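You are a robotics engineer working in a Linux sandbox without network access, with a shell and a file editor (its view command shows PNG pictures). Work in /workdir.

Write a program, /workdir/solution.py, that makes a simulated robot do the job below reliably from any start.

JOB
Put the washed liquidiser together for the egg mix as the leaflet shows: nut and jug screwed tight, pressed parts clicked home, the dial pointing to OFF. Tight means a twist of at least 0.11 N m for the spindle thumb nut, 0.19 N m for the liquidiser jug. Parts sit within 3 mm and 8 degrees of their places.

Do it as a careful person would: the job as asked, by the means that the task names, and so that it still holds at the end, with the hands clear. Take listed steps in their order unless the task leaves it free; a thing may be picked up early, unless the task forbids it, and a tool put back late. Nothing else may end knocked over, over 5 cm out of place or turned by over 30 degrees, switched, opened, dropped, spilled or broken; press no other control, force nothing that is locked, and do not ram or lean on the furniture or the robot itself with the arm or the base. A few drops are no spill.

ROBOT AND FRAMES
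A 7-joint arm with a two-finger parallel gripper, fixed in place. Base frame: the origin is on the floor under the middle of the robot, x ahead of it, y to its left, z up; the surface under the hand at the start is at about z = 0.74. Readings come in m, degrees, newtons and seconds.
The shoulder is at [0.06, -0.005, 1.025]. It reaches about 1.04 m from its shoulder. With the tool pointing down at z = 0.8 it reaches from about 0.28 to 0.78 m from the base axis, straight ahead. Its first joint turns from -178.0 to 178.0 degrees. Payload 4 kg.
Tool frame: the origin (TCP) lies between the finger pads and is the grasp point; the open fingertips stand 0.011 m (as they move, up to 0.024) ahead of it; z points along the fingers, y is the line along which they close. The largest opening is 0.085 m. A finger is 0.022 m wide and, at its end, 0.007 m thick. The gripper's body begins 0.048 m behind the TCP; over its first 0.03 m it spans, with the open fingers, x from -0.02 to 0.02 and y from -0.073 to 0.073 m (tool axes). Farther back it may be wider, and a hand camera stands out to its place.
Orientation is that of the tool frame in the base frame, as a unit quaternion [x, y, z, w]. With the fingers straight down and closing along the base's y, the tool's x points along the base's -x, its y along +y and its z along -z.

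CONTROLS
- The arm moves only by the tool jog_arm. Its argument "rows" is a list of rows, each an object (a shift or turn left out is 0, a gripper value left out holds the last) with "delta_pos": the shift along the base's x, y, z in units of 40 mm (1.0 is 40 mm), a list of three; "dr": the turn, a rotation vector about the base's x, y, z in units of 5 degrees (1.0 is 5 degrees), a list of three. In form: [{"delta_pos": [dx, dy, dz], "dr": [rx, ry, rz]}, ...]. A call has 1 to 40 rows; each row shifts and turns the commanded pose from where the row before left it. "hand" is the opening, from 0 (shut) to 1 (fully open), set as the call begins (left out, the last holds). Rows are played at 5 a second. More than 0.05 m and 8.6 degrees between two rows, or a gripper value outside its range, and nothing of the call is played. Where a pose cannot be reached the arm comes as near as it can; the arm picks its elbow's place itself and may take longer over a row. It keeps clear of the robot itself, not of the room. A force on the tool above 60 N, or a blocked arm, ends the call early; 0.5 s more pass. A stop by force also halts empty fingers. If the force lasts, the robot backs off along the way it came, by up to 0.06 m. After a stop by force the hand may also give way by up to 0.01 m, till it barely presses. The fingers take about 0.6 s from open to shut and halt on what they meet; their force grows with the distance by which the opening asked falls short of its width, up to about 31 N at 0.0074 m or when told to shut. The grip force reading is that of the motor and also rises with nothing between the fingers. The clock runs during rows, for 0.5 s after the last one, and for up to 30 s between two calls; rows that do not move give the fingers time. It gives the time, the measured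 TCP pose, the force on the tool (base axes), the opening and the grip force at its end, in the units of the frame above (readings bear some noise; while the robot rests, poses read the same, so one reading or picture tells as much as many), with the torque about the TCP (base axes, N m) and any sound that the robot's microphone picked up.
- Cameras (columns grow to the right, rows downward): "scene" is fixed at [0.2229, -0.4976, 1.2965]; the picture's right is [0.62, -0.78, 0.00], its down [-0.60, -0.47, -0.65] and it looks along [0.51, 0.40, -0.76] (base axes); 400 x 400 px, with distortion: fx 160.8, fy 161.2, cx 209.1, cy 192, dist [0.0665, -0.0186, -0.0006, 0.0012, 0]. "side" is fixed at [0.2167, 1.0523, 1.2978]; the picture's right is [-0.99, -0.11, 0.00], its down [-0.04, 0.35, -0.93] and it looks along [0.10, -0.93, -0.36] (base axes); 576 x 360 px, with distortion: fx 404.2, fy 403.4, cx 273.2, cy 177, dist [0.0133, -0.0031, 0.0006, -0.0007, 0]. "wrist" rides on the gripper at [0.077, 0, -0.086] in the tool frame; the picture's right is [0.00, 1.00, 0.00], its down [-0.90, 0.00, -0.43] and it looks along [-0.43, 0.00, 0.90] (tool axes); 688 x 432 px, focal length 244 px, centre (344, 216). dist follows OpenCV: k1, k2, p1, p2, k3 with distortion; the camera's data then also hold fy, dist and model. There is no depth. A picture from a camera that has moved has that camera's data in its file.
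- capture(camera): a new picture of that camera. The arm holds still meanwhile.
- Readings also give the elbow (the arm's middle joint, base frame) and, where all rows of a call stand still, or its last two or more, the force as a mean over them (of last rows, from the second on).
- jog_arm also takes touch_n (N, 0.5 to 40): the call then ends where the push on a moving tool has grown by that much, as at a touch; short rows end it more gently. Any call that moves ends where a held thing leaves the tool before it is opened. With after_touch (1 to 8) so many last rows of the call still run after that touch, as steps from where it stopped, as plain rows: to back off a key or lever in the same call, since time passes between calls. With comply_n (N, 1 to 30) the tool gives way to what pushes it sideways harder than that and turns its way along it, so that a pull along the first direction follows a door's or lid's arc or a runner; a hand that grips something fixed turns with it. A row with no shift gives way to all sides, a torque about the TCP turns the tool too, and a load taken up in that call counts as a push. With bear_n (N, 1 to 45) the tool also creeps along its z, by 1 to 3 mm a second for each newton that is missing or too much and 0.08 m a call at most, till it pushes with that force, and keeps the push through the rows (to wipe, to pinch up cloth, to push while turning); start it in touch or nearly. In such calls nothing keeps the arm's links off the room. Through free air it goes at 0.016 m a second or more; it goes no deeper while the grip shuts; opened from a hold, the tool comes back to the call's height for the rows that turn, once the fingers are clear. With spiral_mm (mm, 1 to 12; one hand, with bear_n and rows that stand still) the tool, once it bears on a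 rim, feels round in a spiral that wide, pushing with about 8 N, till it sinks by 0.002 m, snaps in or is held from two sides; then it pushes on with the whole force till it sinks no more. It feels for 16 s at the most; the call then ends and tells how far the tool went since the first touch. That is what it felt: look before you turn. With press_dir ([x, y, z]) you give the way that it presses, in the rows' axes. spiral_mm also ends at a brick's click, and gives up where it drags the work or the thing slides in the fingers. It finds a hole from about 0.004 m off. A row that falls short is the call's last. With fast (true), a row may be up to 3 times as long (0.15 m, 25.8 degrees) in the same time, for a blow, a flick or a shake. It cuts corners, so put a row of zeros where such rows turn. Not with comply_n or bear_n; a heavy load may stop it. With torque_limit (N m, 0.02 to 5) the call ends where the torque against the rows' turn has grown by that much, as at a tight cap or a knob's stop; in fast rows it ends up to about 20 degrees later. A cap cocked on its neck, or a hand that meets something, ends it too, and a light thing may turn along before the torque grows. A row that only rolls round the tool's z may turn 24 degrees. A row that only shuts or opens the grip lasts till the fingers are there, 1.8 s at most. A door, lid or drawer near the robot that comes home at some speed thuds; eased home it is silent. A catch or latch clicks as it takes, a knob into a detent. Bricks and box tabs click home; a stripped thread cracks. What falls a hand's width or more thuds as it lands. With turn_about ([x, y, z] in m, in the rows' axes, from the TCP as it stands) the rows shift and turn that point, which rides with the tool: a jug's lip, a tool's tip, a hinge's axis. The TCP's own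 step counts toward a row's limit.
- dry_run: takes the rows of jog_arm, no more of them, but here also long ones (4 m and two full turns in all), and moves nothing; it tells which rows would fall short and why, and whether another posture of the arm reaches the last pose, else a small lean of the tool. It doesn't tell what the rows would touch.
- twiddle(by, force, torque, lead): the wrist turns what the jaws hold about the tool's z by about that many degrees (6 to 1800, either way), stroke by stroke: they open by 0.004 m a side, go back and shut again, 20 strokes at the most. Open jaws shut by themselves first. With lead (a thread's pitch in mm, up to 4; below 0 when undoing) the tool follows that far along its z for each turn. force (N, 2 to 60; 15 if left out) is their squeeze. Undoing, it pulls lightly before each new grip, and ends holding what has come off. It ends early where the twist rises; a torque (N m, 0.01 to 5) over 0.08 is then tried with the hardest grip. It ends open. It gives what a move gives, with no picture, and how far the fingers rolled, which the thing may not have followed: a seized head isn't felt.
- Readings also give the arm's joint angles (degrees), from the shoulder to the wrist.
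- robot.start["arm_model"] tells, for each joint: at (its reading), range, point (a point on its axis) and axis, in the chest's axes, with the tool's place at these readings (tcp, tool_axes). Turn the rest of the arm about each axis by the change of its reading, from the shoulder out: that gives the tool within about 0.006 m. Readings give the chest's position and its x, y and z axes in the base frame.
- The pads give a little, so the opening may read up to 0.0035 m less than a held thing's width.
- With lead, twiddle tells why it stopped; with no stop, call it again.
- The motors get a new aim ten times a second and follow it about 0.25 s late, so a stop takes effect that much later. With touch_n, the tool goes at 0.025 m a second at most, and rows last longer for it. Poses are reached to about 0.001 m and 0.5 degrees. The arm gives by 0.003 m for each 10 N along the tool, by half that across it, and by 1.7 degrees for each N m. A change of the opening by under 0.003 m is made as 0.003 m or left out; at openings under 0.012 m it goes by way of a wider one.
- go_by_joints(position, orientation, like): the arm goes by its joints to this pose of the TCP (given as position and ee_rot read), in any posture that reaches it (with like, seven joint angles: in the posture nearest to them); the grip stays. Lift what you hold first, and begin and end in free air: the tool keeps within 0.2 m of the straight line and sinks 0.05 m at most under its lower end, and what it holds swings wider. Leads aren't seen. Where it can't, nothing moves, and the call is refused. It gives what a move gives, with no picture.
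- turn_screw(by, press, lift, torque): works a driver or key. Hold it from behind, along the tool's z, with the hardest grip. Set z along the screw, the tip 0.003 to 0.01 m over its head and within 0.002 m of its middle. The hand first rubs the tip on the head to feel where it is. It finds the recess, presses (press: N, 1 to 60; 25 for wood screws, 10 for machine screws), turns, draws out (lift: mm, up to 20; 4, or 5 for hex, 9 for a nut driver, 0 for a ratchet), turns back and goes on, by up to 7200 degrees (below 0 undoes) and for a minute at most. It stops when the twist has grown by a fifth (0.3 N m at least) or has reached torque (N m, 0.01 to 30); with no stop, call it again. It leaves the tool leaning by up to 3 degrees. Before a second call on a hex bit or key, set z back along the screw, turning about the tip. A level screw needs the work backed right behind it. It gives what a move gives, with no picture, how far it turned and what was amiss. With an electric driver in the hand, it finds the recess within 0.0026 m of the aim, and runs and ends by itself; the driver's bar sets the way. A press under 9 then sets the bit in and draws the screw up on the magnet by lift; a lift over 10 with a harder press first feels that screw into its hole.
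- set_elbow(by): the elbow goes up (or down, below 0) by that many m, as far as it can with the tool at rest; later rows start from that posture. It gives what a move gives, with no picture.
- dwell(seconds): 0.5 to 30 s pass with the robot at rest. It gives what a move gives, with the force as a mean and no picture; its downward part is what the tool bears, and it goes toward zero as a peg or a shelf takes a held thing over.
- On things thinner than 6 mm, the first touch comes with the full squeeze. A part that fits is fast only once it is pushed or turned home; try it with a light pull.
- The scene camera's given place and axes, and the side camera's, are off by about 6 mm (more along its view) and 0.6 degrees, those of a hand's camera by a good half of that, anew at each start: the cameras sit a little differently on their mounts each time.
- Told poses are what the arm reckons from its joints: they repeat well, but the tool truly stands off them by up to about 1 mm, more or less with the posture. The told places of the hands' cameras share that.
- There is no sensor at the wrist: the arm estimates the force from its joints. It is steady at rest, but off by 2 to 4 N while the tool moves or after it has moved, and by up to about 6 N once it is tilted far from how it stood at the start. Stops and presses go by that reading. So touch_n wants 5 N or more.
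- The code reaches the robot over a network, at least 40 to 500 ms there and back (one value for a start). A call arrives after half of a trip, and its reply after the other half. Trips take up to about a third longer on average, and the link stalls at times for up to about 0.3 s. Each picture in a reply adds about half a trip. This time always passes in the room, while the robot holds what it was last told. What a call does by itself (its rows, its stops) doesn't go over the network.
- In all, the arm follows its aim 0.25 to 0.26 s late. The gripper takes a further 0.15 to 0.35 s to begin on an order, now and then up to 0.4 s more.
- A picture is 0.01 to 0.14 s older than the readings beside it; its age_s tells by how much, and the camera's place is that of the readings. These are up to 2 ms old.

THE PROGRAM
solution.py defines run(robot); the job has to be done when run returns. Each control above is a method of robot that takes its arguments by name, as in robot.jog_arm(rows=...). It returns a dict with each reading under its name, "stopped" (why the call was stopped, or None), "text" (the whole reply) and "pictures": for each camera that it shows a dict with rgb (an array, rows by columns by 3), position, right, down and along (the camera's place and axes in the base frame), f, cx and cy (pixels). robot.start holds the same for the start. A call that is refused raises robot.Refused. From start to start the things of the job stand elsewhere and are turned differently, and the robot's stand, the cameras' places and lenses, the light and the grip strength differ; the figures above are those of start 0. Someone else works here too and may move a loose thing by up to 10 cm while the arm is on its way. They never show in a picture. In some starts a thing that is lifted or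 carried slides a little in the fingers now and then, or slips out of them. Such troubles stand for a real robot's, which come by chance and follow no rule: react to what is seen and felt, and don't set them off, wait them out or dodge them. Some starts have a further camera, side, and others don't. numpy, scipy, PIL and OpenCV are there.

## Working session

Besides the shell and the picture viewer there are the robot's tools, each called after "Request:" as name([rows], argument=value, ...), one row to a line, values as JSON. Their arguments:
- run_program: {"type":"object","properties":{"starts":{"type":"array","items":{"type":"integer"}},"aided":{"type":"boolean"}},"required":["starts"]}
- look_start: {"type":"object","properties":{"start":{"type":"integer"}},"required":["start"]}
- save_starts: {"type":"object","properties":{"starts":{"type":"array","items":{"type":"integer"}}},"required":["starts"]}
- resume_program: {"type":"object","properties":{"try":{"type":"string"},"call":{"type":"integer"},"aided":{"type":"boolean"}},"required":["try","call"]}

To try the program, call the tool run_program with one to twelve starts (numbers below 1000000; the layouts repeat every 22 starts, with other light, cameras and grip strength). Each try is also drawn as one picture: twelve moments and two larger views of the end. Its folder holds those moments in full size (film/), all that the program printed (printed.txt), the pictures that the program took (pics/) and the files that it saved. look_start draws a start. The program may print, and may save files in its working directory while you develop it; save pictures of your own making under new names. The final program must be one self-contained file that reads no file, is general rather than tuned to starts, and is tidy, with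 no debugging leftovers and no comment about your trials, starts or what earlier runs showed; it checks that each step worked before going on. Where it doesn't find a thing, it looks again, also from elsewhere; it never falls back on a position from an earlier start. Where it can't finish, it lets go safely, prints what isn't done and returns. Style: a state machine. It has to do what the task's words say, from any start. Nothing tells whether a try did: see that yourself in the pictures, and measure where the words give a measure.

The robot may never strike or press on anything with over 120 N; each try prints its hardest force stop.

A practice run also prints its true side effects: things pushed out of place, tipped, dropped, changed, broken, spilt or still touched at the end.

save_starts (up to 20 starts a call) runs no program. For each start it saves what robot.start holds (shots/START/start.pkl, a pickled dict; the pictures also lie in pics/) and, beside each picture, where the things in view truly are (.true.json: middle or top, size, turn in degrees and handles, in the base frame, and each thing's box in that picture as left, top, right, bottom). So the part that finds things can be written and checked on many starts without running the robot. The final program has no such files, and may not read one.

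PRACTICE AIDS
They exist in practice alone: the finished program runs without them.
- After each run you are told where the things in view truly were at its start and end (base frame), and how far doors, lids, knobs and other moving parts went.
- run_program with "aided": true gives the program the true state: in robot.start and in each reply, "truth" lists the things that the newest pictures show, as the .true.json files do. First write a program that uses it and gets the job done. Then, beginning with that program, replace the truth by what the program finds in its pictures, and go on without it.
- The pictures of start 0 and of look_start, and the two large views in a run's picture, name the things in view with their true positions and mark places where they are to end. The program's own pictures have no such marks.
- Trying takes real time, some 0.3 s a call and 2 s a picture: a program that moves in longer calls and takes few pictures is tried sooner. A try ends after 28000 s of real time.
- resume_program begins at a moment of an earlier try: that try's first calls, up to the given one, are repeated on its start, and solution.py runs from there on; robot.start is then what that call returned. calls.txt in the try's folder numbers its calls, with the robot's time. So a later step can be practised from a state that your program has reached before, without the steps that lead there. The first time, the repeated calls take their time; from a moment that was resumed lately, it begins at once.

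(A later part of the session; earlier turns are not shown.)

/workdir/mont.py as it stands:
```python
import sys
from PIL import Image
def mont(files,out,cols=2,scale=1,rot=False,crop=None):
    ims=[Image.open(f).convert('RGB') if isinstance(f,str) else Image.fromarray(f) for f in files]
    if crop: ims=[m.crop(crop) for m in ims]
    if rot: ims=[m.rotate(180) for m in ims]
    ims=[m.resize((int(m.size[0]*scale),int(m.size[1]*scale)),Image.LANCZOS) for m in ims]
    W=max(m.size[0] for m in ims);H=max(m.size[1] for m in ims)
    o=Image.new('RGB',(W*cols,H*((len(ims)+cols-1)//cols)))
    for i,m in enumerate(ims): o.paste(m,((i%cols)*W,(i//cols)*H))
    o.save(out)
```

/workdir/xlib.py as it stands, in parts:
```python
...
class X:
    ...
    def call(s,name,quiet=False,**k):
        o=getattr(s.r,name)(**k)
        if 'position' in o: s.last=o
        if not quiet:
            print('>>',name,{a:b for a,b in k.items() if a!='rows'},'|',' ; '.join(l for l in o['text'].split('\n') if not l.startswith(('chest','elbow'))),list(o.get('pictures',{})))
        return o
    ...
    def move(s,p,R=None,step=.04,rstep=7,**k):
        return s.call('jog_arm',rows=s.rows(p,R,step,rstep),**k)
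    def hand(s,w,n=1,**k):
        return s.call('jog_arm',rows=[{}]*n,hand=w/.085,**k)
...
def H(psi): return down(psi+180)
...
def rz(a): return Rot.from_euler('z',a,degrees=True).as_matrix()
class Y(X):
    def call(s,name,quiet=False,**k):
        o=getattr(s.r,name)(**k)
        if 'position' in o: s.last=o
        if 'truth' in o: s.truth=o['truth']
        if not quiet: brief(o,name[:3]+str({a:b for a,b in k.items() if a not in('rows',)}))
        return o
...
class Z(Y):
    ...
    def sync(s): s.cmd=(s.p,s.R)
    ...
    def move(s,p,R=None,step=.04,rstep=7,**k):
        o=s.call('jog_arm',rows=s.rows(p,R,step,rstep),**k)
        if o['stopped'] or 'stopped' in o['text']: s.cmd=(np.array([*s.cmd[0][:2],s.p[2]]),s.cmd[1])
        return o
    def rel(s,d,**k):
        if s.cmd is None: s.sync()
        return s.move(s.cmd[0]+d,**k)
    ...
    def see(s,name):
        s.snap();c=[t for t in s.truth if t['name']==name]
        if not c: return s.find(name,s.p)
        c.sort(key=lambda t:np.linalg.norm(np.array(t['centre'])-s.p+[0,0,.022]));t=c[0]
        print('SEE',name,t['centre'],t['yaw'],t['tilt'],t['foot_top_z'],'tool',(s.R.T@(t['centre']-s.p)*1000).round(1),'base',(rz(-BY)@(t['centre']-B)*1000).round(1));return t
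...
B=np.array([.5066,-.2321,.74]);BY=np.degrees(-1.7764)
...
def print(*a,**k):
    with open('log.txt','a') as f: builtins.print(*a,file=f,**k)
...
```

View /workdir/v/a.png

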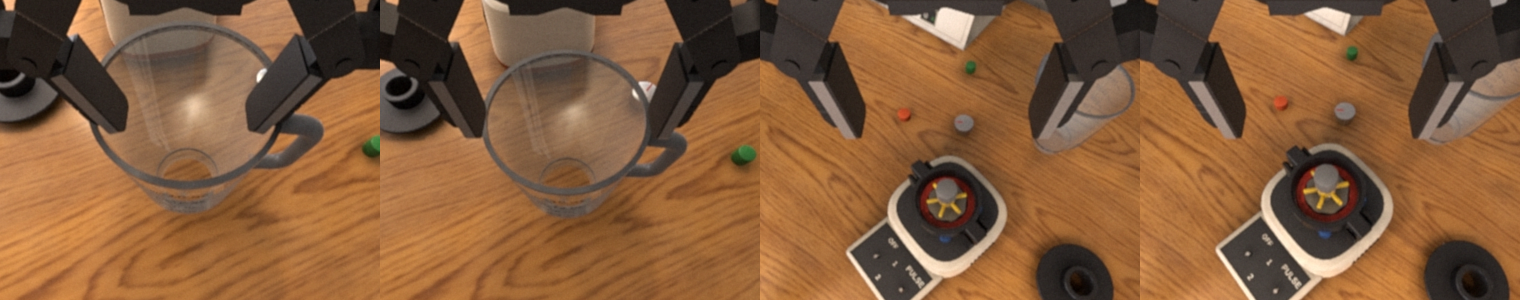

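View /workdir/v/b.png

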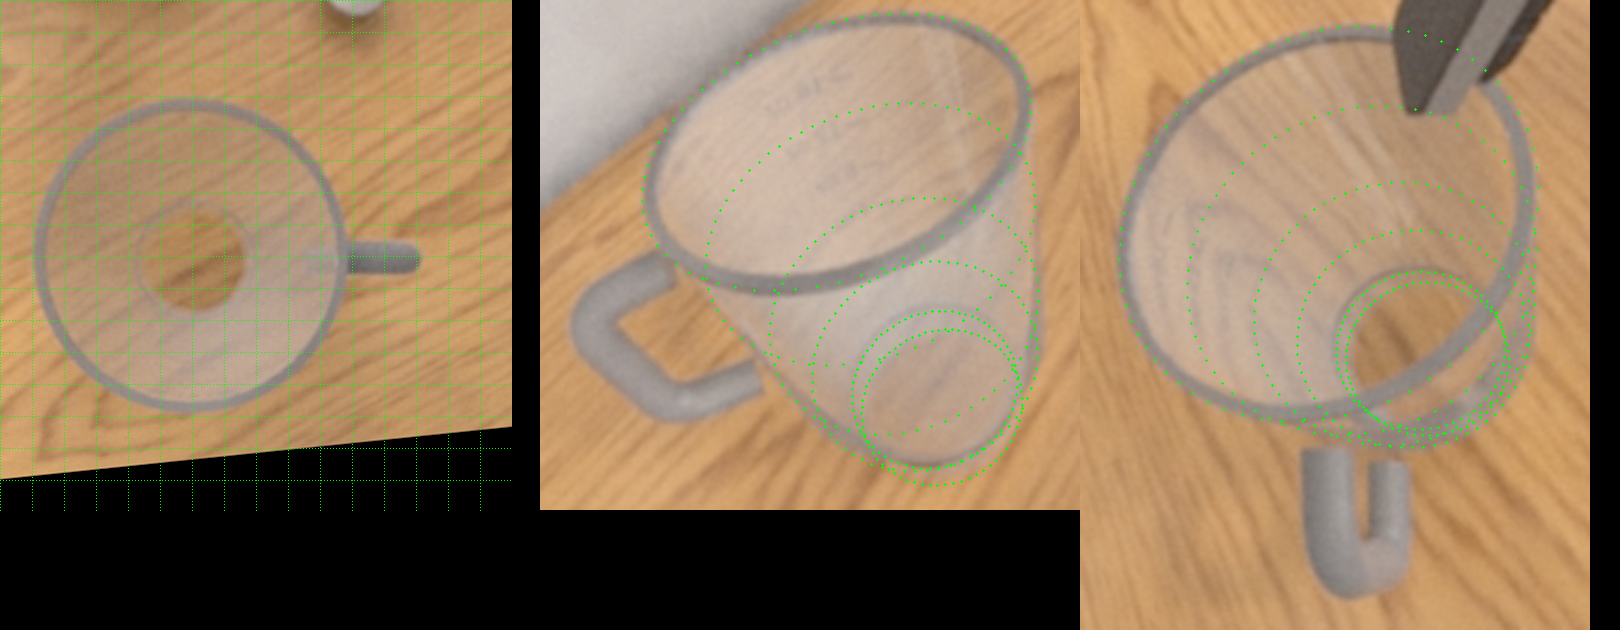

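```bash
cd /workdir && ls && cat xlib.py && cat e5.py && cat pr.sh sv.py lay.py
```

```text
e1.py
e2.py
e3.py
e4.py
e5.py
fit3.npy
fitb.py
geo.py
lay.py
mont.py
ov.py
pics
pr.sh
runs
shots
side.py
solution.py
start0
sv.py
t.py
v
xlib.py
import numpy as np, cv2, pickle, time
from scipy.spatial.transform import Rotation as Rot
CAM_P=np.array([0.077,0,-0.086])
CAM_R=np.array([[0,1,0],[-0.9026,0,-0.4305],[-0.4305,0,0.9026]]).T  # columns right, down, along in tool
def down(yaw):
    return Rot.from_euler('z',yaw,degrees=True).as_matrix()@np.diag([-1.,1,-1])
class X:
    def __init__(s,robot):
        s.r=robot; s.last=robot.start; s.n=0
    @property
    def p(s): return np.array(s.last['position'])
    @property
    def R(s): return Rot.from_quat(s.last['ee_rot']).as_matrix()
    def call(s,name,quiet=False,**k):
        o=getattr(s.r,name)(**k)
        if 'position' in o: s.last=o
        if not quiet:
            print('>>',name,{a:b for a,b in k.items() if a!='rows'},'|',' ; '.join(l for l in o['text'].split('\n') if not l.startswith(('chest','elbow'))),list(o.get('pictures',{})))
        return o
    def rows(s,p,R=None,step=.04,rstep=7,n=None):
        R=s.R if R is None else R
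        d=np.array(p)-s.p; rv=Rot.from_matrix(R@s.R.T).as_rotvec(degrees=True)
        n=n or max(1,int(np.ceil(max(np.linalg.norm(d)/step,np.linalg.norm(rv)/rstep))))
        return [dict(delta_pos=(d/n/.04).tolist(),dr=(rv/n/5).tolist()) for _ in range(n)]
    def move(s,p,R=None,step=.04,rstep=7,**k):
        return s.call('jog_arm',rows=s.rows(p,R,step,rstep),**k)
    def hand(s,w,n=1,**k):
        return s.call('jog_arm',rows=[{}]*n,hand=w/.085,**k)
    def cam_pose(s,eye,at,down_hint):
        a=np.array(at,float)-eye;a/=np.linalg.norm(a)
        r=np.cross(down_hint,a);r/=np.linalg.norm(r);d=np.cross(a,r)
        R=np.stack([r,d,a],1)@CAM_R.T
        R=Rot.from_matrix(R).as_matrix()
        return np.array(eye)-R@CAM_P,R
    def snap(s,cam='wrist'):
        o=s.call('capture',quiet=True,camera=cam); return o['pictures'][cam]
def H(psi): return down(psi+180)
def tip(w): return 0.011+np.sqrt(0.05715**2-(w/2-0.0052)**2)-0.0433
def quat(R): return Rot.from_matrix(R).as_quat().tolist()
def brief(o,tag=''):
    ex=[l for l in o['text'].split('\n') if not l.startswith(('chest','elbow','time','position','ee_rot','force:','ft_torque','width','grip_force','joint'))]
    print(tag,'t',o['time'],o['position'],'F',o['force'],'T',o['ft_torque'],'w',o['width'],o['grip_force'],ex)
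def rz(a): return Rot.from_euler('z',a,degrees=True).as_matrix()
class Y(X):
    def call(s,name,quiet=False,**k):
        o=getattr(s.r,name)(**k)
        if 'position' in o: s.last=o
        if 'truth' in o: s.truth=o['truth']
        if not quiet: brief(o,name[:3]+str({a:b for a,b in k.items() if a not in('rows',)}))
        return o
    def find(s,name,near=None):
        s.snap('scene')
        c=[t for t in s.truth if t['name']==name]
        if not c: s.snap('wrist');c=[t for t in s.truth if t['name']==name]
        if near is not None: c.sort(key=lambda t:np.linalg.norm(np.array(t['centre'])-near))
        print('TRUTH',c[0]['name'],c[0]['centre'],c[0]['yaw'],c[0]['tilt'],c[0]['foot_top_z'])
        return c[0]
    def fine(s,p,R):
        s.move(p,R,quiet=True)
        for i in range(2):
            if np.linalg.norm(s.p-p)>.0003: s.move(p,R,quiet=True)
    def over(s,p,R,z=0.93):
        s.move([*s.p[:2],max(z,s.p[2])],quiet=True);s.move([p[0],p[1],z],R,quiet=True)
def tip(w): return 0.0106+np.sqrt(0.05715**2-(w/2-0.0052)**2)-0.0433
class Z(Y):
    cmd=None
    def sync(s): s.cmd=(s.p,s.R)
    def rows(s,p,R=None,step=.04,rstep=7,n=None):
        if s.cmd is None: s.sync()
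        R=s.cmd[1] if R is None else R
        d=np.array(p)-s.cmd[0]; rv=Rot.from_matrix(R@s.cmd[1].T).as_rotvec(degrees=True)
        n=n or max(1,int(np.ceil(max(np.linalg.norm(d)/step,np.linalg.norm(rv)/rstep)-1e-6)))
        s.cmd=(np.array(p,float),R)
        return [dict(delta_pos=(d/n/.04).tolist(),dr=(rv/n/5).tolist()) for _ in range(n)]
    def move(s,p,R=None,step=.04,rstep=7,**k):
        o=s.call('jog_arm',rows=s.rows(p,R,step,rstep),**k)
        if o['stopped'] or 'stopped' in o['text']: s.cmd=(np.array([*s.cmd[0][:2],s.p[2]]),s.cmd[1])
        return o
    def rel(s,d,**k):
        if s.cmd is None: s.sync()
        return s.move(s.cmd[0]+d,**k)
    def over(s,p,R,z=0.95):
        if s.cmd is None: s.sync()
        s.move([*s.cmd[0][:2],max(z,s.cmd[0][2])],quiet=True);s.move([p[0],p[1],z],R,quiet=True)
    def snap(s,cam='wrist'):
        o=s.call('capture',quiet=True,camera=cam)
        if cam=='wrist':
            s.n+=1;pickle.dump({k:v for k,v in o.items()},open(f's{s.n:03d}.pkl','wb'))
        return o['pictures'][cam]
    def see(s,name):
        s.snap();c=[t for t in s.truth if t['name']==name]
        if not c: return s.find(name,s.p)
        c.sort(key=lambda t:np.linalg.norm(np.array(t['centre'])-s.p+[0,0,.022]));t=c[0]
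        print('SEE',name,t['centre'],t['yaw'],t['tilt'],t['foot_top_z'],'tool',(s.R.T@(t['centre']-s.p)*1000).round(1),'base',(rz(-BY)@(t['centre']-B)*1000).round(1));return t
    def pick(x,name,w,h,psi=0,near=None,ex=.016):
        c=np.array(near if near is not None else x.find(name)['centre'])
        x.hand(min(.085,w+ex),quiet=True);x.over(c,H(psi));t=x.see(name);c=np.array(t['centre']);x.move([c[0],c[1],.74+tip(w)+h+.03],H(psi),quiet=True);x.rel([0,0,-.03],step=.01,quiet=True);x.hand(0,2)
        x.rel([0,0,.05],quiet=True);x.see(name)
    def hover(x,name,P,w,h,psi,up=.014):
        P=B+rz(BY)@P;z=P[2]+tip(w)+h;print('seat z',z,P)
        x.over(P,H(psi));x.move([P[0],P[1],z+up],H(psi),quiet=True);t=x.see(name)
        e=(t['centre']-x.p)*[1,1,0]
        if np.linalg.norm(e)>.0013: x.rel(-e)
B=np.array([.5066,-.2321,.74]);BY=np.degrees(-1.7764)
import builtins
np.set_printoptions(suppress=True)
def print(*a,**k):
    with open('log.txt','a') as f: builtins.print(*a,file=f,**k)
def home(x):
    x.call('go_by_joints',quiet=True,position=[0.45,0,1.05],orientation=quat(H(0)),like=[0,20,0,90,0,70,0]);x.cmd=(np.array([.45,0,1.05]),H(0))
def tilted(c,th,psi):
    az=np.arctan2(c[1],c[0]-.06);return Rot.from_rotvec(np.radians(-th)*np.array([-np.sin(az),np.cos(az),0])).as_matrix()@H(np.degrees(az)+psi)
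def run(robot):
    x=Z(robot);x.sync();J='liquidiser jug'
    c=np.array([.746,-.275,.74])-.018*np.array([np.cos(np.radians(62)),np.sin(np.radians(62)),0])
    R=tilted(c,5,0);x.hand(.06);x.move(c+[0,0,.16]-R[:,2]*tip(.072),R);x.see(J);x.move(c+[0,0,.132-.014]-R[:,2]*tip(.072),R,touch_n=6,step=.005)
    for w in (.068,.072,.076,.085): x.hand(w,2);x.see(J)
    x.rel([0,0,.02]);x.see(J)
    x.rel([-.07,.02,.05]);x.rel([-.05,0,.1]);x.see(J)
    R2=rz(-120)@R
    x.move(B+[0,0,.17+.132-.014]-R2[:,2]*tip(.072),R2);x.see(J);print(x.last['joint angles'])
    x.rel([0,0,-.04]);t=x.see(J)
    a=np.radians(t['yaw']);e=(np.array(t['centre'])-.018*np.array([np.cos(a),np.sin(a),0])-B)*[1,1,0];print(e)
    x.rel([0,0,-.03],touch_n=6,step=.002);x.see(J)
    for i in range(6):
        x.move(x.cmd[0],rz(-30)@x.cmd[1],torque_limit=.3,bear_n=4,rstep=5);print(x.last['joint angles']);x.see(J)
        if x.last['stopped']: break
#!/bin/bash
d=${1:-$(ls -d runs/* | tail -1)}
sed -e "s/the force on the tool changed by as much as was asked; the commanded pose now lies on the row's line, as far along as the tool got/touch/" -e "s/'mean force: \[[^]]*\]'//" $(find $d -name log.txt | head -1) $d/printed.txt | cut -c1-${2:-330}
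import sys,glob,pickle
from mont import *
d=sorted(glob.glob('runs/*'))[-1]
f=sorted(glob.glob(d+'/s0*.pkl'))
a=eval(sys.argv[1]) if len(sys.argv)>1 else {}
if 'ids' in a: f=[f[i] for i in a.pop('ids')]
k=dict(cols=5,scale=1.3,rot=True,crop=(234,170,474,350));k.update(a)
mont([pickle.load(open(x,'rb'))['pictures']['wrist']['rgb'] for x in f],'v/a.png',**k)
import pickle,json,glob,numpy as np
L={}
for s in range(40):
    for f in glob.glob(f'/workdir/shots/{s}/pics/*.true.json'):
        for t in json.load(open(f))['things']:
            L.setdefault(s%22,{})[(t['name'],tuple(t['centre']))]=t
if __name__=='__main__':
  for s,T in L.items():
    g=lambda n:[t for (m,c),t in T.items() if m==n][0]
    b=g('liquidiser base');j=g('liquidiser jug')
    a=np.radians(b['yaw']); ax=np.array(b['centre'][:2])+0.031*np.array([-np.sin(a),np.cos(a)]); pn=np.array(b['centre'][:2])-0.067*np.array([-np.sin(a),np.cos(a)])
    r=lambda p:round(float(np.hypot(p[0]-.06,p[1])),2)
    print(s,len(T),'base',b['centre'][:2],b['yaw'],r(ax),r(pn),'jug',j['centre'][:2],j['yaw'],r(j['centre']),'far',[(n.split()[-1],r(c)) for (n,c) in T if r(c)>.72 and 'liq' not in n])
```

```bash
cd /workdir && python lay.py && ./pr.sh runs/013_start3 260 | tail -40; cat mont.py fitb.py geo.py ov.py t.py; ls runs/003_start0/pics
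```

```text
0 16 base [0.651, -0.149] -95.0 0.64 0.54 jug [0.722, -0.325] 7.0 0.74 far [('buffer', 0.73), ('lid', 0.74), ('stopper', 0.85)]
1 16 base [0.57, -0.149] -86.0 0.56 0.47 jug [0.663, -0.337] -178.0 0.69 far [('stopper', 0.74)]
2 15 base [0.645, -0.177] -98.0 0.64 0.55 jug [0.704, -0.345] -94.0 0.73 far [('star', 0.75), ('nut', 0.79), ('stopper', 0.8)]
3 16 base [0.477, -0.225] -102.0 0.5 0.41 jug [0.746, -0.275] 62.0 0.74 far [('star', 0.78), ('stopper', 0.76)]
4 16 base [0.604, -0.174] 101.0 0.54 0.63 jug [0.824, -0.416] 110.0 0.87 far []
5 16 base [0.597, -0.141] -86.0 0.58 0.49 jug [0.6, -0.337] -124.0 0.64 far [('ring', 0.76)]
6 15 base [0.571, 0.088] -10.0 0.53 0.5 jug [0.644, -0.202] 6.0 0.62 far [('star', 0.8), ('buffer', 0.81)]
7 16 base [0.349, -0.531] -154.0 0.64 0.54 jug [0.421, -0.775] -141.0 0.85 far [('dial', 0.74), ('button', 0.78)]
8 16 base [0.683, 0.047] 15.0 0.62 0.64 jug [0.745, -0.188] -37.0 0.71 far [('buffer', 0.78)]
9 16 base [0.437, -0.549] -45.0 0.66 0.68 jug [0.17, -0.74] -34.0 0.75 far [('collar', 0.74), ('lid', 0.83)]
10 17 base [0.5, -0.471] -138.0 0.68 0.58 jug [0.384, -0.648] 50.0 0.72 far [('collar', 0.75), ('star', 0.79), ('dial', 0.79)]
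11 16 base [0.386, -0.591] 126.0 0.68 0.67 jug [0.443, -0.848] -32.0 0.93 far [('collar', 0.73)]
12 16 base [0.498, -0.079] -90.0 0.48 0.38 jug [0.805, -0.195] 177.0 0.77 far [('buffer', 0.78)]
13 15 base [0.371, -0.532] 176.0 0.64 0.56 jug [0.192, -0.772] 73.0 0.78 far [('gear', 0.73), ('stopper', 0.83), ('buffer', 0.77)]
14 16 base [0.451, 0.031] -103.0 0.42 0.33 jug [0.608, -0.228] 84.0 0.59 far []
15 16 base [0.43, -0.512] -127.0 0.66 0.57 jug [0.33, -0.834] -164.0 0.88 far [('collar', 0.73), ('lid', 0.73), ('buffer', 0.82)]
16 16 base [0.648, -0.046] -88.0 0.62 0.52 jug [0.659, -0.216] -58.0 0.64 far [('disc', 0.79)]
17 18 base [0.428, -0.494] 47.0 0.59 0.68 jug [0.268, -0.62] 28.0 0.65 far [('disc', 0.79), ('nut', 0.78), ('nut', 0.78)]
18 16 base [0.668, -0.045] -3.0 0.61 0.61 jug [0.761, -0.285] 165.0 0.76 far [('gear', 0.76)]
19 16 base [0.575, -0.156] -169.0 0.55 0.51 jug [0.755, -0.187] 0.0 0.72 far [('star', 0.73), ('lid', 0.79)]
20 13 base [0.472, 0.004] -164.0 0.42 0.4 jug [0.743, -0.245] -74.0 0.73 far []
21 16 base [0.425, 0.104] 47.0 0.36 0.42 jug [0.784, -0.19] -50.0 0.75 far []
jog{'touch_n': 6} t 669.6 [0.7355, -0.29, 0.8728] F [-1.5, 0.1, 0.5] T [-0.03, -0.25, -0.1] w 0.06 0.0 []
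jog{'hand': 0.8} t 671.4 [0.7357, -0.2903, 0.8717] F [-0.7, -0.1, -2.6] T [-0.08, -0.17, -0.16] w 0.0676 0.1 []
SEE liquidiser jug [0.745, -0.275, 0.806] 62.0 1 [0.74, 0.873] tool [ -3.2 -17.6  65.7] base [ -6.7 242.1  66. ]
jog{'hand': 0.8470588235294116} t 673.9 [0.7359, -0.2903, 0.8722] F [-0.4, -0.2, -2.5] T [-0.11, -0.15, -0.08] w 0.0725 0.0 []
SEE liquidiser jug [0.744, -0.274, 0.808] 62.0 2 [0.74, 0.876] tool [ -4.6 -18.2  64. ] base [ -7.4 241.   68. ]
jog{'hand': 0.8941176470588235} t 676.4 [0.736, -0.2904, 0.872] F [-0.6, -0.8, -2.5] T [-0.01, -0.21, -0.13] w 0.0768 0.1 []
SEE liquidiser jug [0.742, -0.274, 0.809] 62.0 4 [0.739, 0.878] tool [ -6.5 -17.5  62.7] base [ -7. 239.  69.]
jog{'hand': 1.0} t 678.9 [0.7363, -0.2904, 0.8742] F [-1.3, -0.4, 2.7] T [-0.03, -0.28, -0.23] w 0.0873 0.0 []
SEE liquidiser jug [0.732, -0.27, 0.807] 63.0 2 [0.739, 0.874] tool [-18.  -17.1  65.9] base [ -8.9 228.4  67. ]
jog{} t 681.5 [0.7359, -0.29, 0.8939] F [-0.4, -2.9, -0.7] T [0.33, -0.15, -0.14] w 0.0853 0.0 []
SEE liquidiser jug [0.731, -0.269, 0.806] 63.0 0 [0.74, 0.872] tool [-20.4 -17.4  86.4] base [ -9.7 227.2  66. ]
jog{} t 684.7 [0.6668, -0.271, 0.9431] F [-0.4, 0.7, -0.2] T [-0.38, -0.15, -0.03] w 0.0853 0.0 []
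jog{} t 686.5 [0.6161, -0.271, 1.0434] F [0.3, -0.1, 1.1] T [0.05, 0.0, -0.1] w 0.0853 0.0 []
SEE liquidiser jug [0.731, -0.269, 0.806] 63.0 0 [0.74, 0.872] tool [ 83.1 -47.1 245.8] base [ -9.7 227.2  66. ]
jog{} t 691.7 [0.5081, -0.2307, 1.0436] F [0.2, -0.5, -0.6] T [-0.02, 0.03, 0.03] w 0.0853 0.1 []
SEE liquidiser jug [0.731, -0.269, 0.806] 63.0 0 [0.74, 0.872] tool [-176.4 -161.7  224.4] base [ -9.7 227.2  66. ]
[2.4, 34.1, 50.8, 70.0, -20.8, 87.6, -99.3]
jog{} t 694.3 [0.5085, -0.2305, 1.0039] F [-0.4, 1.4, 0.9] T [-0.54, -0.12, -0.02] w 0.0853 0.1 []
SEE liquidiser jug [0.731, -0.269, 0.806] 63.0 0 [0.74, 0.872] tool [-172.5 -162.5  184.4] base [ -9.7 227.2  66. ]
[ 0.21622817 -0.05293812  0.        ]
jog{'touch_n': 6} t 699.0 [0.5084, -0.2311, 0.9734] F [0.5, 1.0, 0.2] T [-0.28, 0.06, -0.08] w 0.0853 0.0 []
SEE liquidiser jug [0.731, -0.269, 0.806] 63.0 0 [0.74, 0.872] tool [-170.2 -162.2  154. ] base [ -9.7 227.2  66. ]
jog{'torque_limit': 0.3, 'bear_n': 4} t 701.8 [0.5082, -0.231, 0.9668] F [0.3, -0.8, 0.2] T [-0.01, -0.05, -0.19] w 0.0853 0.1 []
[4.0, 40.6, 55.5, 77.7, -28.5, 80.8, -123.0]
SEE liquidiser jug [0.731, -0.269, 0.806] 63.0 0 [0.74, 0.872] tool [-230.1  -61.9  142.1] base [ -9.7 227.2  66. ]
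jog{'torque_limit': 0.3, 'bear_n': 4} t 705.5 [0.5068, -0.2312, 0.9543] F [1.4, -0.1, -0.2] T [-0.1, 0.01, 0.11] w 0.0853 0.0 []
[4.3, 44.0, 61.0, 78.1, -35.1, 83.5, -147.5]
SEE liquidiser jug [0.731, -0.269, 0.806] 63.0 0 [0.74, 0.872] tool [-232.9   54.4  128.3] base [ -9.7 227.2  66. ]
jog{'torque_limit': 0.3, 'bear_n': 4} t 708.3 [0.5058, -0.2307, 0.9463] F [1.1, 0.9, 0.6] T [-0.2, 0.05, -0.1] w 0.0853 0.1 []
[4.8, 46.5, 66.4, 79.7, -41.5, 85.6, -172.0]
SEE liquidiser jug [0.731, -0.269, 0.806] 63.0 0 [0.74, 0.872] tool [-177.6  157.   125.3] base [ -9.7 227.2  66. ]
jog{'torque_limit': 0.3, 'bear_n': 4} t 711.0 [0.505, -0.2294, 0.9394] F [-0.2, 0.1, 0.7] T [-0.09, -0.2, -0.05] w 0.0853 0.0 ['out of reach, approached as far as the arm can: row 5 (row 5: joint 6, 7 at its end (1 is at the shoulder); short by 0.0 m and 1.0 d
[7.8, 70.8, 106.2, 82.4, -71.8, 112.7, -176.5]
SEE liquidiser jug [0.731, -0.269, 0.806] 63.0 0 [0.74, 0.872] tool [-101.1  210.9  125.5] base [ -9.7 227.2  66. ]
jog{'torque_limit': 0.3, 'bear_n': 4} t 712.8 [0.5035, -0.2306, 0.9394] F [-1.5, -0.5, 0.7] T [0.01, -0.38, 0.05] w 0.0853 0.1 ['out of reach, approached as far as the arm can: row 1 (row 1: joint 6, 7 at its end (1 is at the shoulder); short by 0.0 m and 5.0 
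[6.7, 73.8, 110.6, 82.5, -75.0, 116.8, -175.5]
SEE liquidiser jug [0.731, -0.269, 0.806] 63.0 0 [0.74, 0.872] tool [-98.6 213.6 125.2] base [ -9.7 227.2  66. ]
jog{'torque_limit': 0.3, 'bear_n': 4} t 714.7 [0.5026, -0.23, 0.9385] F [-1.0, -0.5, 1.4] T [-0.2, -0.27, 0.06] w 0.0853 0.0 ['out of reach, approached as far as the arm can: row 1 (row 1: joint 6, 7 at its end (1 is at the shoulder); short by 0.0 m and 5.0 de
[6.9, 73.8, 110.6, 82.9, -75.0, 116.7, -175.3]
SEE liquidiser jug [0.731, -0.269, 0.806] 63.0 0 [0.74, 0.872] tool [-99.3 214.3 124.3] base [ -9.7 227.2  66. ]
import sys
from PIL import Image
def mont(files,out,cols=2,scale=1,rot=False,crop=None):
    ims=[Image.open(f).convert('RGB') if isinstance(f,str) else Image.fromarray(f) for f in files]
    if crop: ims=[m.crop(crop) for m in ims]
    if rot: ims=[m.rotate(180) for m in ims]
    ims=[m.resize((int(m.size[0]*scale),int(m.size[1]*scale)),Image.LANCZOS) for m in ims]
    W=max(m.size[0] for m in ims);H=max(m.size[1] for m in ims)
    o=Image.new('RGB',(W*cols,H*((len(ims)+cols-1)//cols)))
    for i,m in enumerate(ims): o.paste(m,((i%cols)*W,(i//cols)*H))
    o.save(out)
import numpy as np, json, glob, cv2
from PIL import Image
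from scipy.spatial.transform import Rotation as Rot
from scipy.optimize import least_squares
from scipy.ndimage import map_coordinates
def load(f):
    c=json.load(open(f[:-3]+'json'));c['rgb']=np.array(Image.open(f).convert('RGB'))
    c['R']=Rot.from_matrix(np.array([c['right'],c['down'],c['along']]).T).as_matrix();c['p']=np.array(c['position'])
    c['g']=c['rgb'].astype(np.float32).mean(2);return c
def proj(c,P,d):
    R=c['R']@Rot.from_rotvec(d[3:6]).as_matrix();p=c['p']+c['R']@d[:3]
    q=(P-p)@R;return q[...,:2]/q[...,2:]*c['f']+[c['cx']-.5,c['cy']-.5]
def W(b,P): return P@Rot.from_euler('z',b[2]).as_matrix().T+[b[0],b[1],.74]
def rect(c,d,b,z,x0,x1,y0,y1,s):
    X,Y=np.meshgrid(np.arange(x0,x1,s),np.arange(y1,y0,-s))
    uv=proj(c,W(b,np.stack([X,Y,X*0+z],-1)),d).astype(np.float32)
    return cv2.remap(c['rgb'],uv[...,0],uv[...,1],cv2.INTER_CUBIC)
def model(m):
    a,bb,n,h,px,y0,y1,hp=m
    t=np.linspace(0,2*np.pi,120,endpoint=False)
    def se(t):
        r=(np.abs(np.cos(t)/a)**n+np.abs(np.sin(t)/bb)**n)**(-1/n);return np.stack([r*np.cos(t),r*np.sin(t),t*0+h],1)
    P=se(t);T=se(t+1e-3)-se(t-1e-3);N=np.stack([T[:,1],-T[:,0],T[:,2]],1);N/=np.linalg.norm(N,axis=1)[:,None]
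    Ps=[P];Ns=[N];u=np.linspace(.08,.92,20)
    for A,B,nn in [((-px,y0),(px,y0),(0,-1)),((-px,y0),(-px,y1),(-1,0)),((px,y0),(px,y1),(1,0))]:
        Ps.append(np.c_[np.outer(1-u,A)+np.outer(u,B),u*0+hp]);Ns.append(np.tile([*nn,0],(20,1)))
    return np.vstack(Ps),np.vstack(Ns)
def edges(c,P,N,d,rng):
    uv=proj(c,P,d);T=np.cross([0,0,1],N);t=proj(c,P+T*1e-4,d)-uv;t/=np.linalg.norm(t,axis=1)[:,None]
    n=np.c_[t[:,1],-t[:,0]];n*=np.sign(((proj(c,P+N*1e-4,d)-uv)*n).sum(1))[:,None]
    s=np.arange(-rng-3,rng+3.01,.25);S=uv[:,None]+s[None,:,None]*n[:,None]
    g=map_coordinates(c['g'],[S[...,1],S[...,0]],order=1,cval=np.nan)
    bl=map_coordinates(c['rgb'][...,2].astype(float),[S[...,1],S[...,0]],order=1,cval=np.nan)
    D=np.nan_to_num(g[:,16:-8]-g[:,8:-16]);k=D.argmax(1)+12;i=np.arange(len(P))
    lo=g[i,k-12];hi=g[i,k+12];ok=(hi>1.8*lo)&(bl[i,k+12]>.75*hi)&(hi>90)
    w=g[i[:,None],k[:,None]+np.arange(-10,11)];fr=((w-lo[:,None])/(hi-lo+1e-9)[:,None]).mean(1)
    e=s[k]+(.5-fr)*21*.25
    return uv+e[:,None]*n,n,ok
if __name__=='__main__':
    C=[load(f) for f in sorted(glob.glob('runs/004_start3/pics/*wrist.png'))[1:11]]
    a=np.radians(-102);x=np.r_[.477-.031*np.sin(a),-.225+.031*np.cos(a),a,np.zeros(6),.053,.053,3.5,.086,.043,-.123,-.068,.04]
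    for rng in (14,12,8,5,3,2,2):
        P,N=model(x[9:]);E=[edges(c,W(x,P),W(x,P+N)-W(x,P),x[3:9],rng) for c in C]
        def res(x):
            P,N=model(x[9:]);return np.concatenate([((proj(c,W(x,P),x[3:9])-e)*n).sum(1)[ok] for c,(e,n,ok) in zip(C,E)]+[[(x[15]+.068)*1e3]])
        r=least_squares(res,x,loss='cauchy',f_scale=rng/6,x_scale='jac');x=r.x
        print(len(r.fun),np.median(abs(r.fun)).round(3),x.round(4))
    np.save('fit3.npy',x)
    from mont import mont
    A=np.median([rect(c,x[3:9],x,x[12]+.007,-.07,.07,-.07,.07,.00025) for c in C[:7]],0).astype(np.uint8)
    B=np.median([rect(c,x[3:9],x,x[16]+.009,-.07,.07,-.16,-.02,.00025) for c in [C[i] for i in (0,1,5,7,8)]],0).astype(np.uint8)
    Cc=np.median([rect(c,x[3:9],x,.116,-.07,.07,-.07,.07,.00025) for c in [C[6]]],0).astype(np.uint8)
    out=[]
    for I in (A,B,Cc):
        I=(255*(I/255)**.6).astype(np.uint8)
        I[::40,::2]=(0,255,0);I[::2,::40]=(0,255,0);out.append(I)
    mont(out,'v/a.png',3)
import numpy as np, json, pickle, cv2
def ray(c,u,v):
    if 'dist' in c:
        K=np.array([[c['f'],0,c['cx']],[0,c.get('fy',c['f']),c['cy']],[0,0,1]])
        x,y=cv2.undistortPoints(np.array([[[u,v]]],float),K,np.array(c['dist'],float))[0,0]
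    else: x,y=(u-c['cx'])/c['f'],(v-c['cy'])/c['f']
    return x*np.array(c['right'])+y*np.array(c['down'])+np.array(c['along'])
def hit(c,u,v,z):
    d=ray(c,u,v);p=np.array(c['position']);return p+d*(z-p[2])/d[2]
def tri(obs):
    A=np.zeros((3,3));b=np.zeros(3)
    for c,u,v in obs:
        d=ray(c,u,v);d/=np.linalg.norm(d);M=np.eye(3)-np.outer(d,d);A+=M;b+=M@np.array(c['position'])
    return np.linalg.solve(A,b)
from fitb import *
from mont import mont
from xlib import CAM_P,CAM_R,tip
def circ(c,r,R=np.eye(3),n=40):
    t=np.linspace(0,2*np.pi,n);return np.array(c)+np.c_[r*np.cos(t),r*np.sin(t),0*t]@R.T
def show(c,d,curves,box,s=6,g=.6):
    I=cv2.resize(c['rgb'][box[1]:box[3],box[0]:box[2]],None,fx=s,fy=s,interpolation=cv2.INTER_CUBIC);I=(255*(I/255)**g).astype(np.uint8)
    for P in curves:
        for u in (proj(c,P,d)+.5-box[:2])*s-.5: cv2.circle(I,(int(round(u[0])),int(round(u[1]))),1,(0,255,0),-1)
    return I[::-1,::-1]
def tool(c):
    R=c['R']@CAM_R.T;return c['p']-R@np.array([.077,0,-.0869]),R
if __name__=='__main__':
    x=np.load('fit3.npy');d=x[3:9];out=[]
    for n,w,h,hh in (('053',.032,.018,.004),('088',.022,.012,.003),('122',.013,.013,.003)):
        c=load(f'runs/005_start3/pics/{n}_wrist.png');p,R=tool(c);print(p,R[:,2])
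        out.append(show(c,d,[circ(p+R@[0,0,tip(w)+hh],w/2,R),circ(p+R@[0,0,tip(w)+hh-h],w/2,R)],(305,215,405,315),5))
    mont(out,'v/a.png',3)
from side import *
import pickle
def ld(f):
    o=pickle.load(open(f,'rb'));c=o['pictures']['wrist'];c['o']=o
    c['R']=Rot.from_matrix(np.array([c['right'],c['down'],c['along']]).T).as_matrix();c['p']=np.array(c['position']);c['g']=c['rgb'].astype(np.float32).mean(2);return c
if __name__=='__main__':
  x=np.load('fit3.npy');d=x[3:9]
  C=[ld(f) for f in sorted(glob.glob('runs/011_start3/s0*.pkl'))[-5:]]
  P=np.array([.746,-.275])-.018*np.array([np.cos(np.radians(62)),np.sin(np.radians(62))])
  from ov import circ,show
  prof=[(0,.029),(.012,.029),(.03,.038),(.06,.042),(.1,.046),(.132,.049)]
  mont([grid(rect(C[0],d,[*P,np.radians(62)],.132,-.06,.1,-.08,.08,.01/32),32)]+[show(C[i],d,[circ([*P,.74+z],r,n=70) for z,r in prof],b,3) for i,b in ((4,(280,80,460,250)),(2,(200,90,370,300)))],'v/b.png',3)
000_scene.json
000_scene.png
000_side.json
000_side.png
000_wrist.json
000_wrist.png
002_wrist.json
002_wrist.png
005_wrist.json
005_wrist.png
007_wrist.json
007_wrist.png
009_wrist.json
009_wrist.png
012_wrist.json
012_wrist.png
014_wrist.json
014_wrist.png
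016_wrist.json
016_wrist.png
019_wrist.json
019_wrist.png
021_wrist.json
021_wrist.png
```

View /workdir/start0/pics/000_wrist.png

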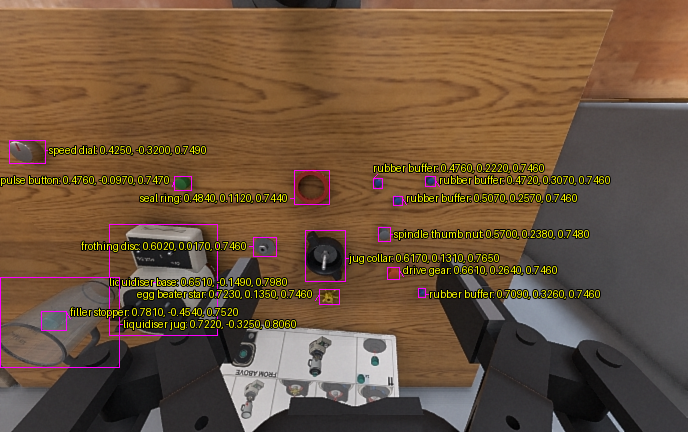

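```bash
cd /workdir && cat > e6.py <<'EOF'
def pinch(c,zb,phi,side,th=5,depth=.025):
    u=rz(phi)@[1,0,0]
    R=Rot.from_rotvec(np.radians(th)*np.cross([0,0,1],u)).as_matrix()@H(phi+90*side)
    rim=np.array([c[0],c[1],zb+.132])+.0475*u
    return rim+R[:,2]*(depth-.0238),R
def axis(t):
    a=np.radians(t['yaw']);return np.array(t['centre'])-.018*np.array([np.cos(a),np.sin(a),0])
def run(robot):
    x=Z(robot);x.sync();J='liquidiser jug'
    c=np.array([.746,-.275,.74])-.018*np.array([np.cos(np.radians(62)),np.sin(np.radians(62)),0])
    phi=np.degrees(np.arctan2(c[1],c[0]-.06))+180
    x.hand(.03);x.move(*pinch(c,.79,phi,-1));x.see(J);x.move(*pinch(c,.74,phi,-1),touch_n=6,step=.005);print(x.last['joint angles'])
    x.hand(0,2);x.see(J)
    x.rel([0,0,.02]);x.call('dwell',seconds=1);x.see(J)
    x.rel([-.07,.02,.05]);x.rel([-.05,0,.1]);x.see(J)
    phi=np.degrees(np.arctan2(B[1],B[0]-.06))+180+50
    x.move(*pinch(B,.74+.17,phi,-1));x.see(J);print(x.last['joint angles'])
    x.rel([0,0,-.04]);t=x.see(J)
    e=(axis(t)-B)*[1,1,0];print(e)
    x.rel([0,0,-.03],touch_n=6,step=.002);t=x.see(J)
    zb=x.cmd[0][2]-pinch(B,0,phi,-1)[0][2];print('zb',zb-.74)
    for i in range(9):
        rows=[]
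        for k in range(6):
            phi-=5;zb-=.004/72;rows+=x.rows(*pinch(B,zb-.001,phi,-1))
        x.call('jog_arm',rows=rows,torque_limit=.4);print(x.last['joint angles']);t=x.see(J);print(axis(t)-B)
        if x.last['stopped']: break
EOF
cat xlib.py e6.py > solution.py
```

```text
(no output)
```

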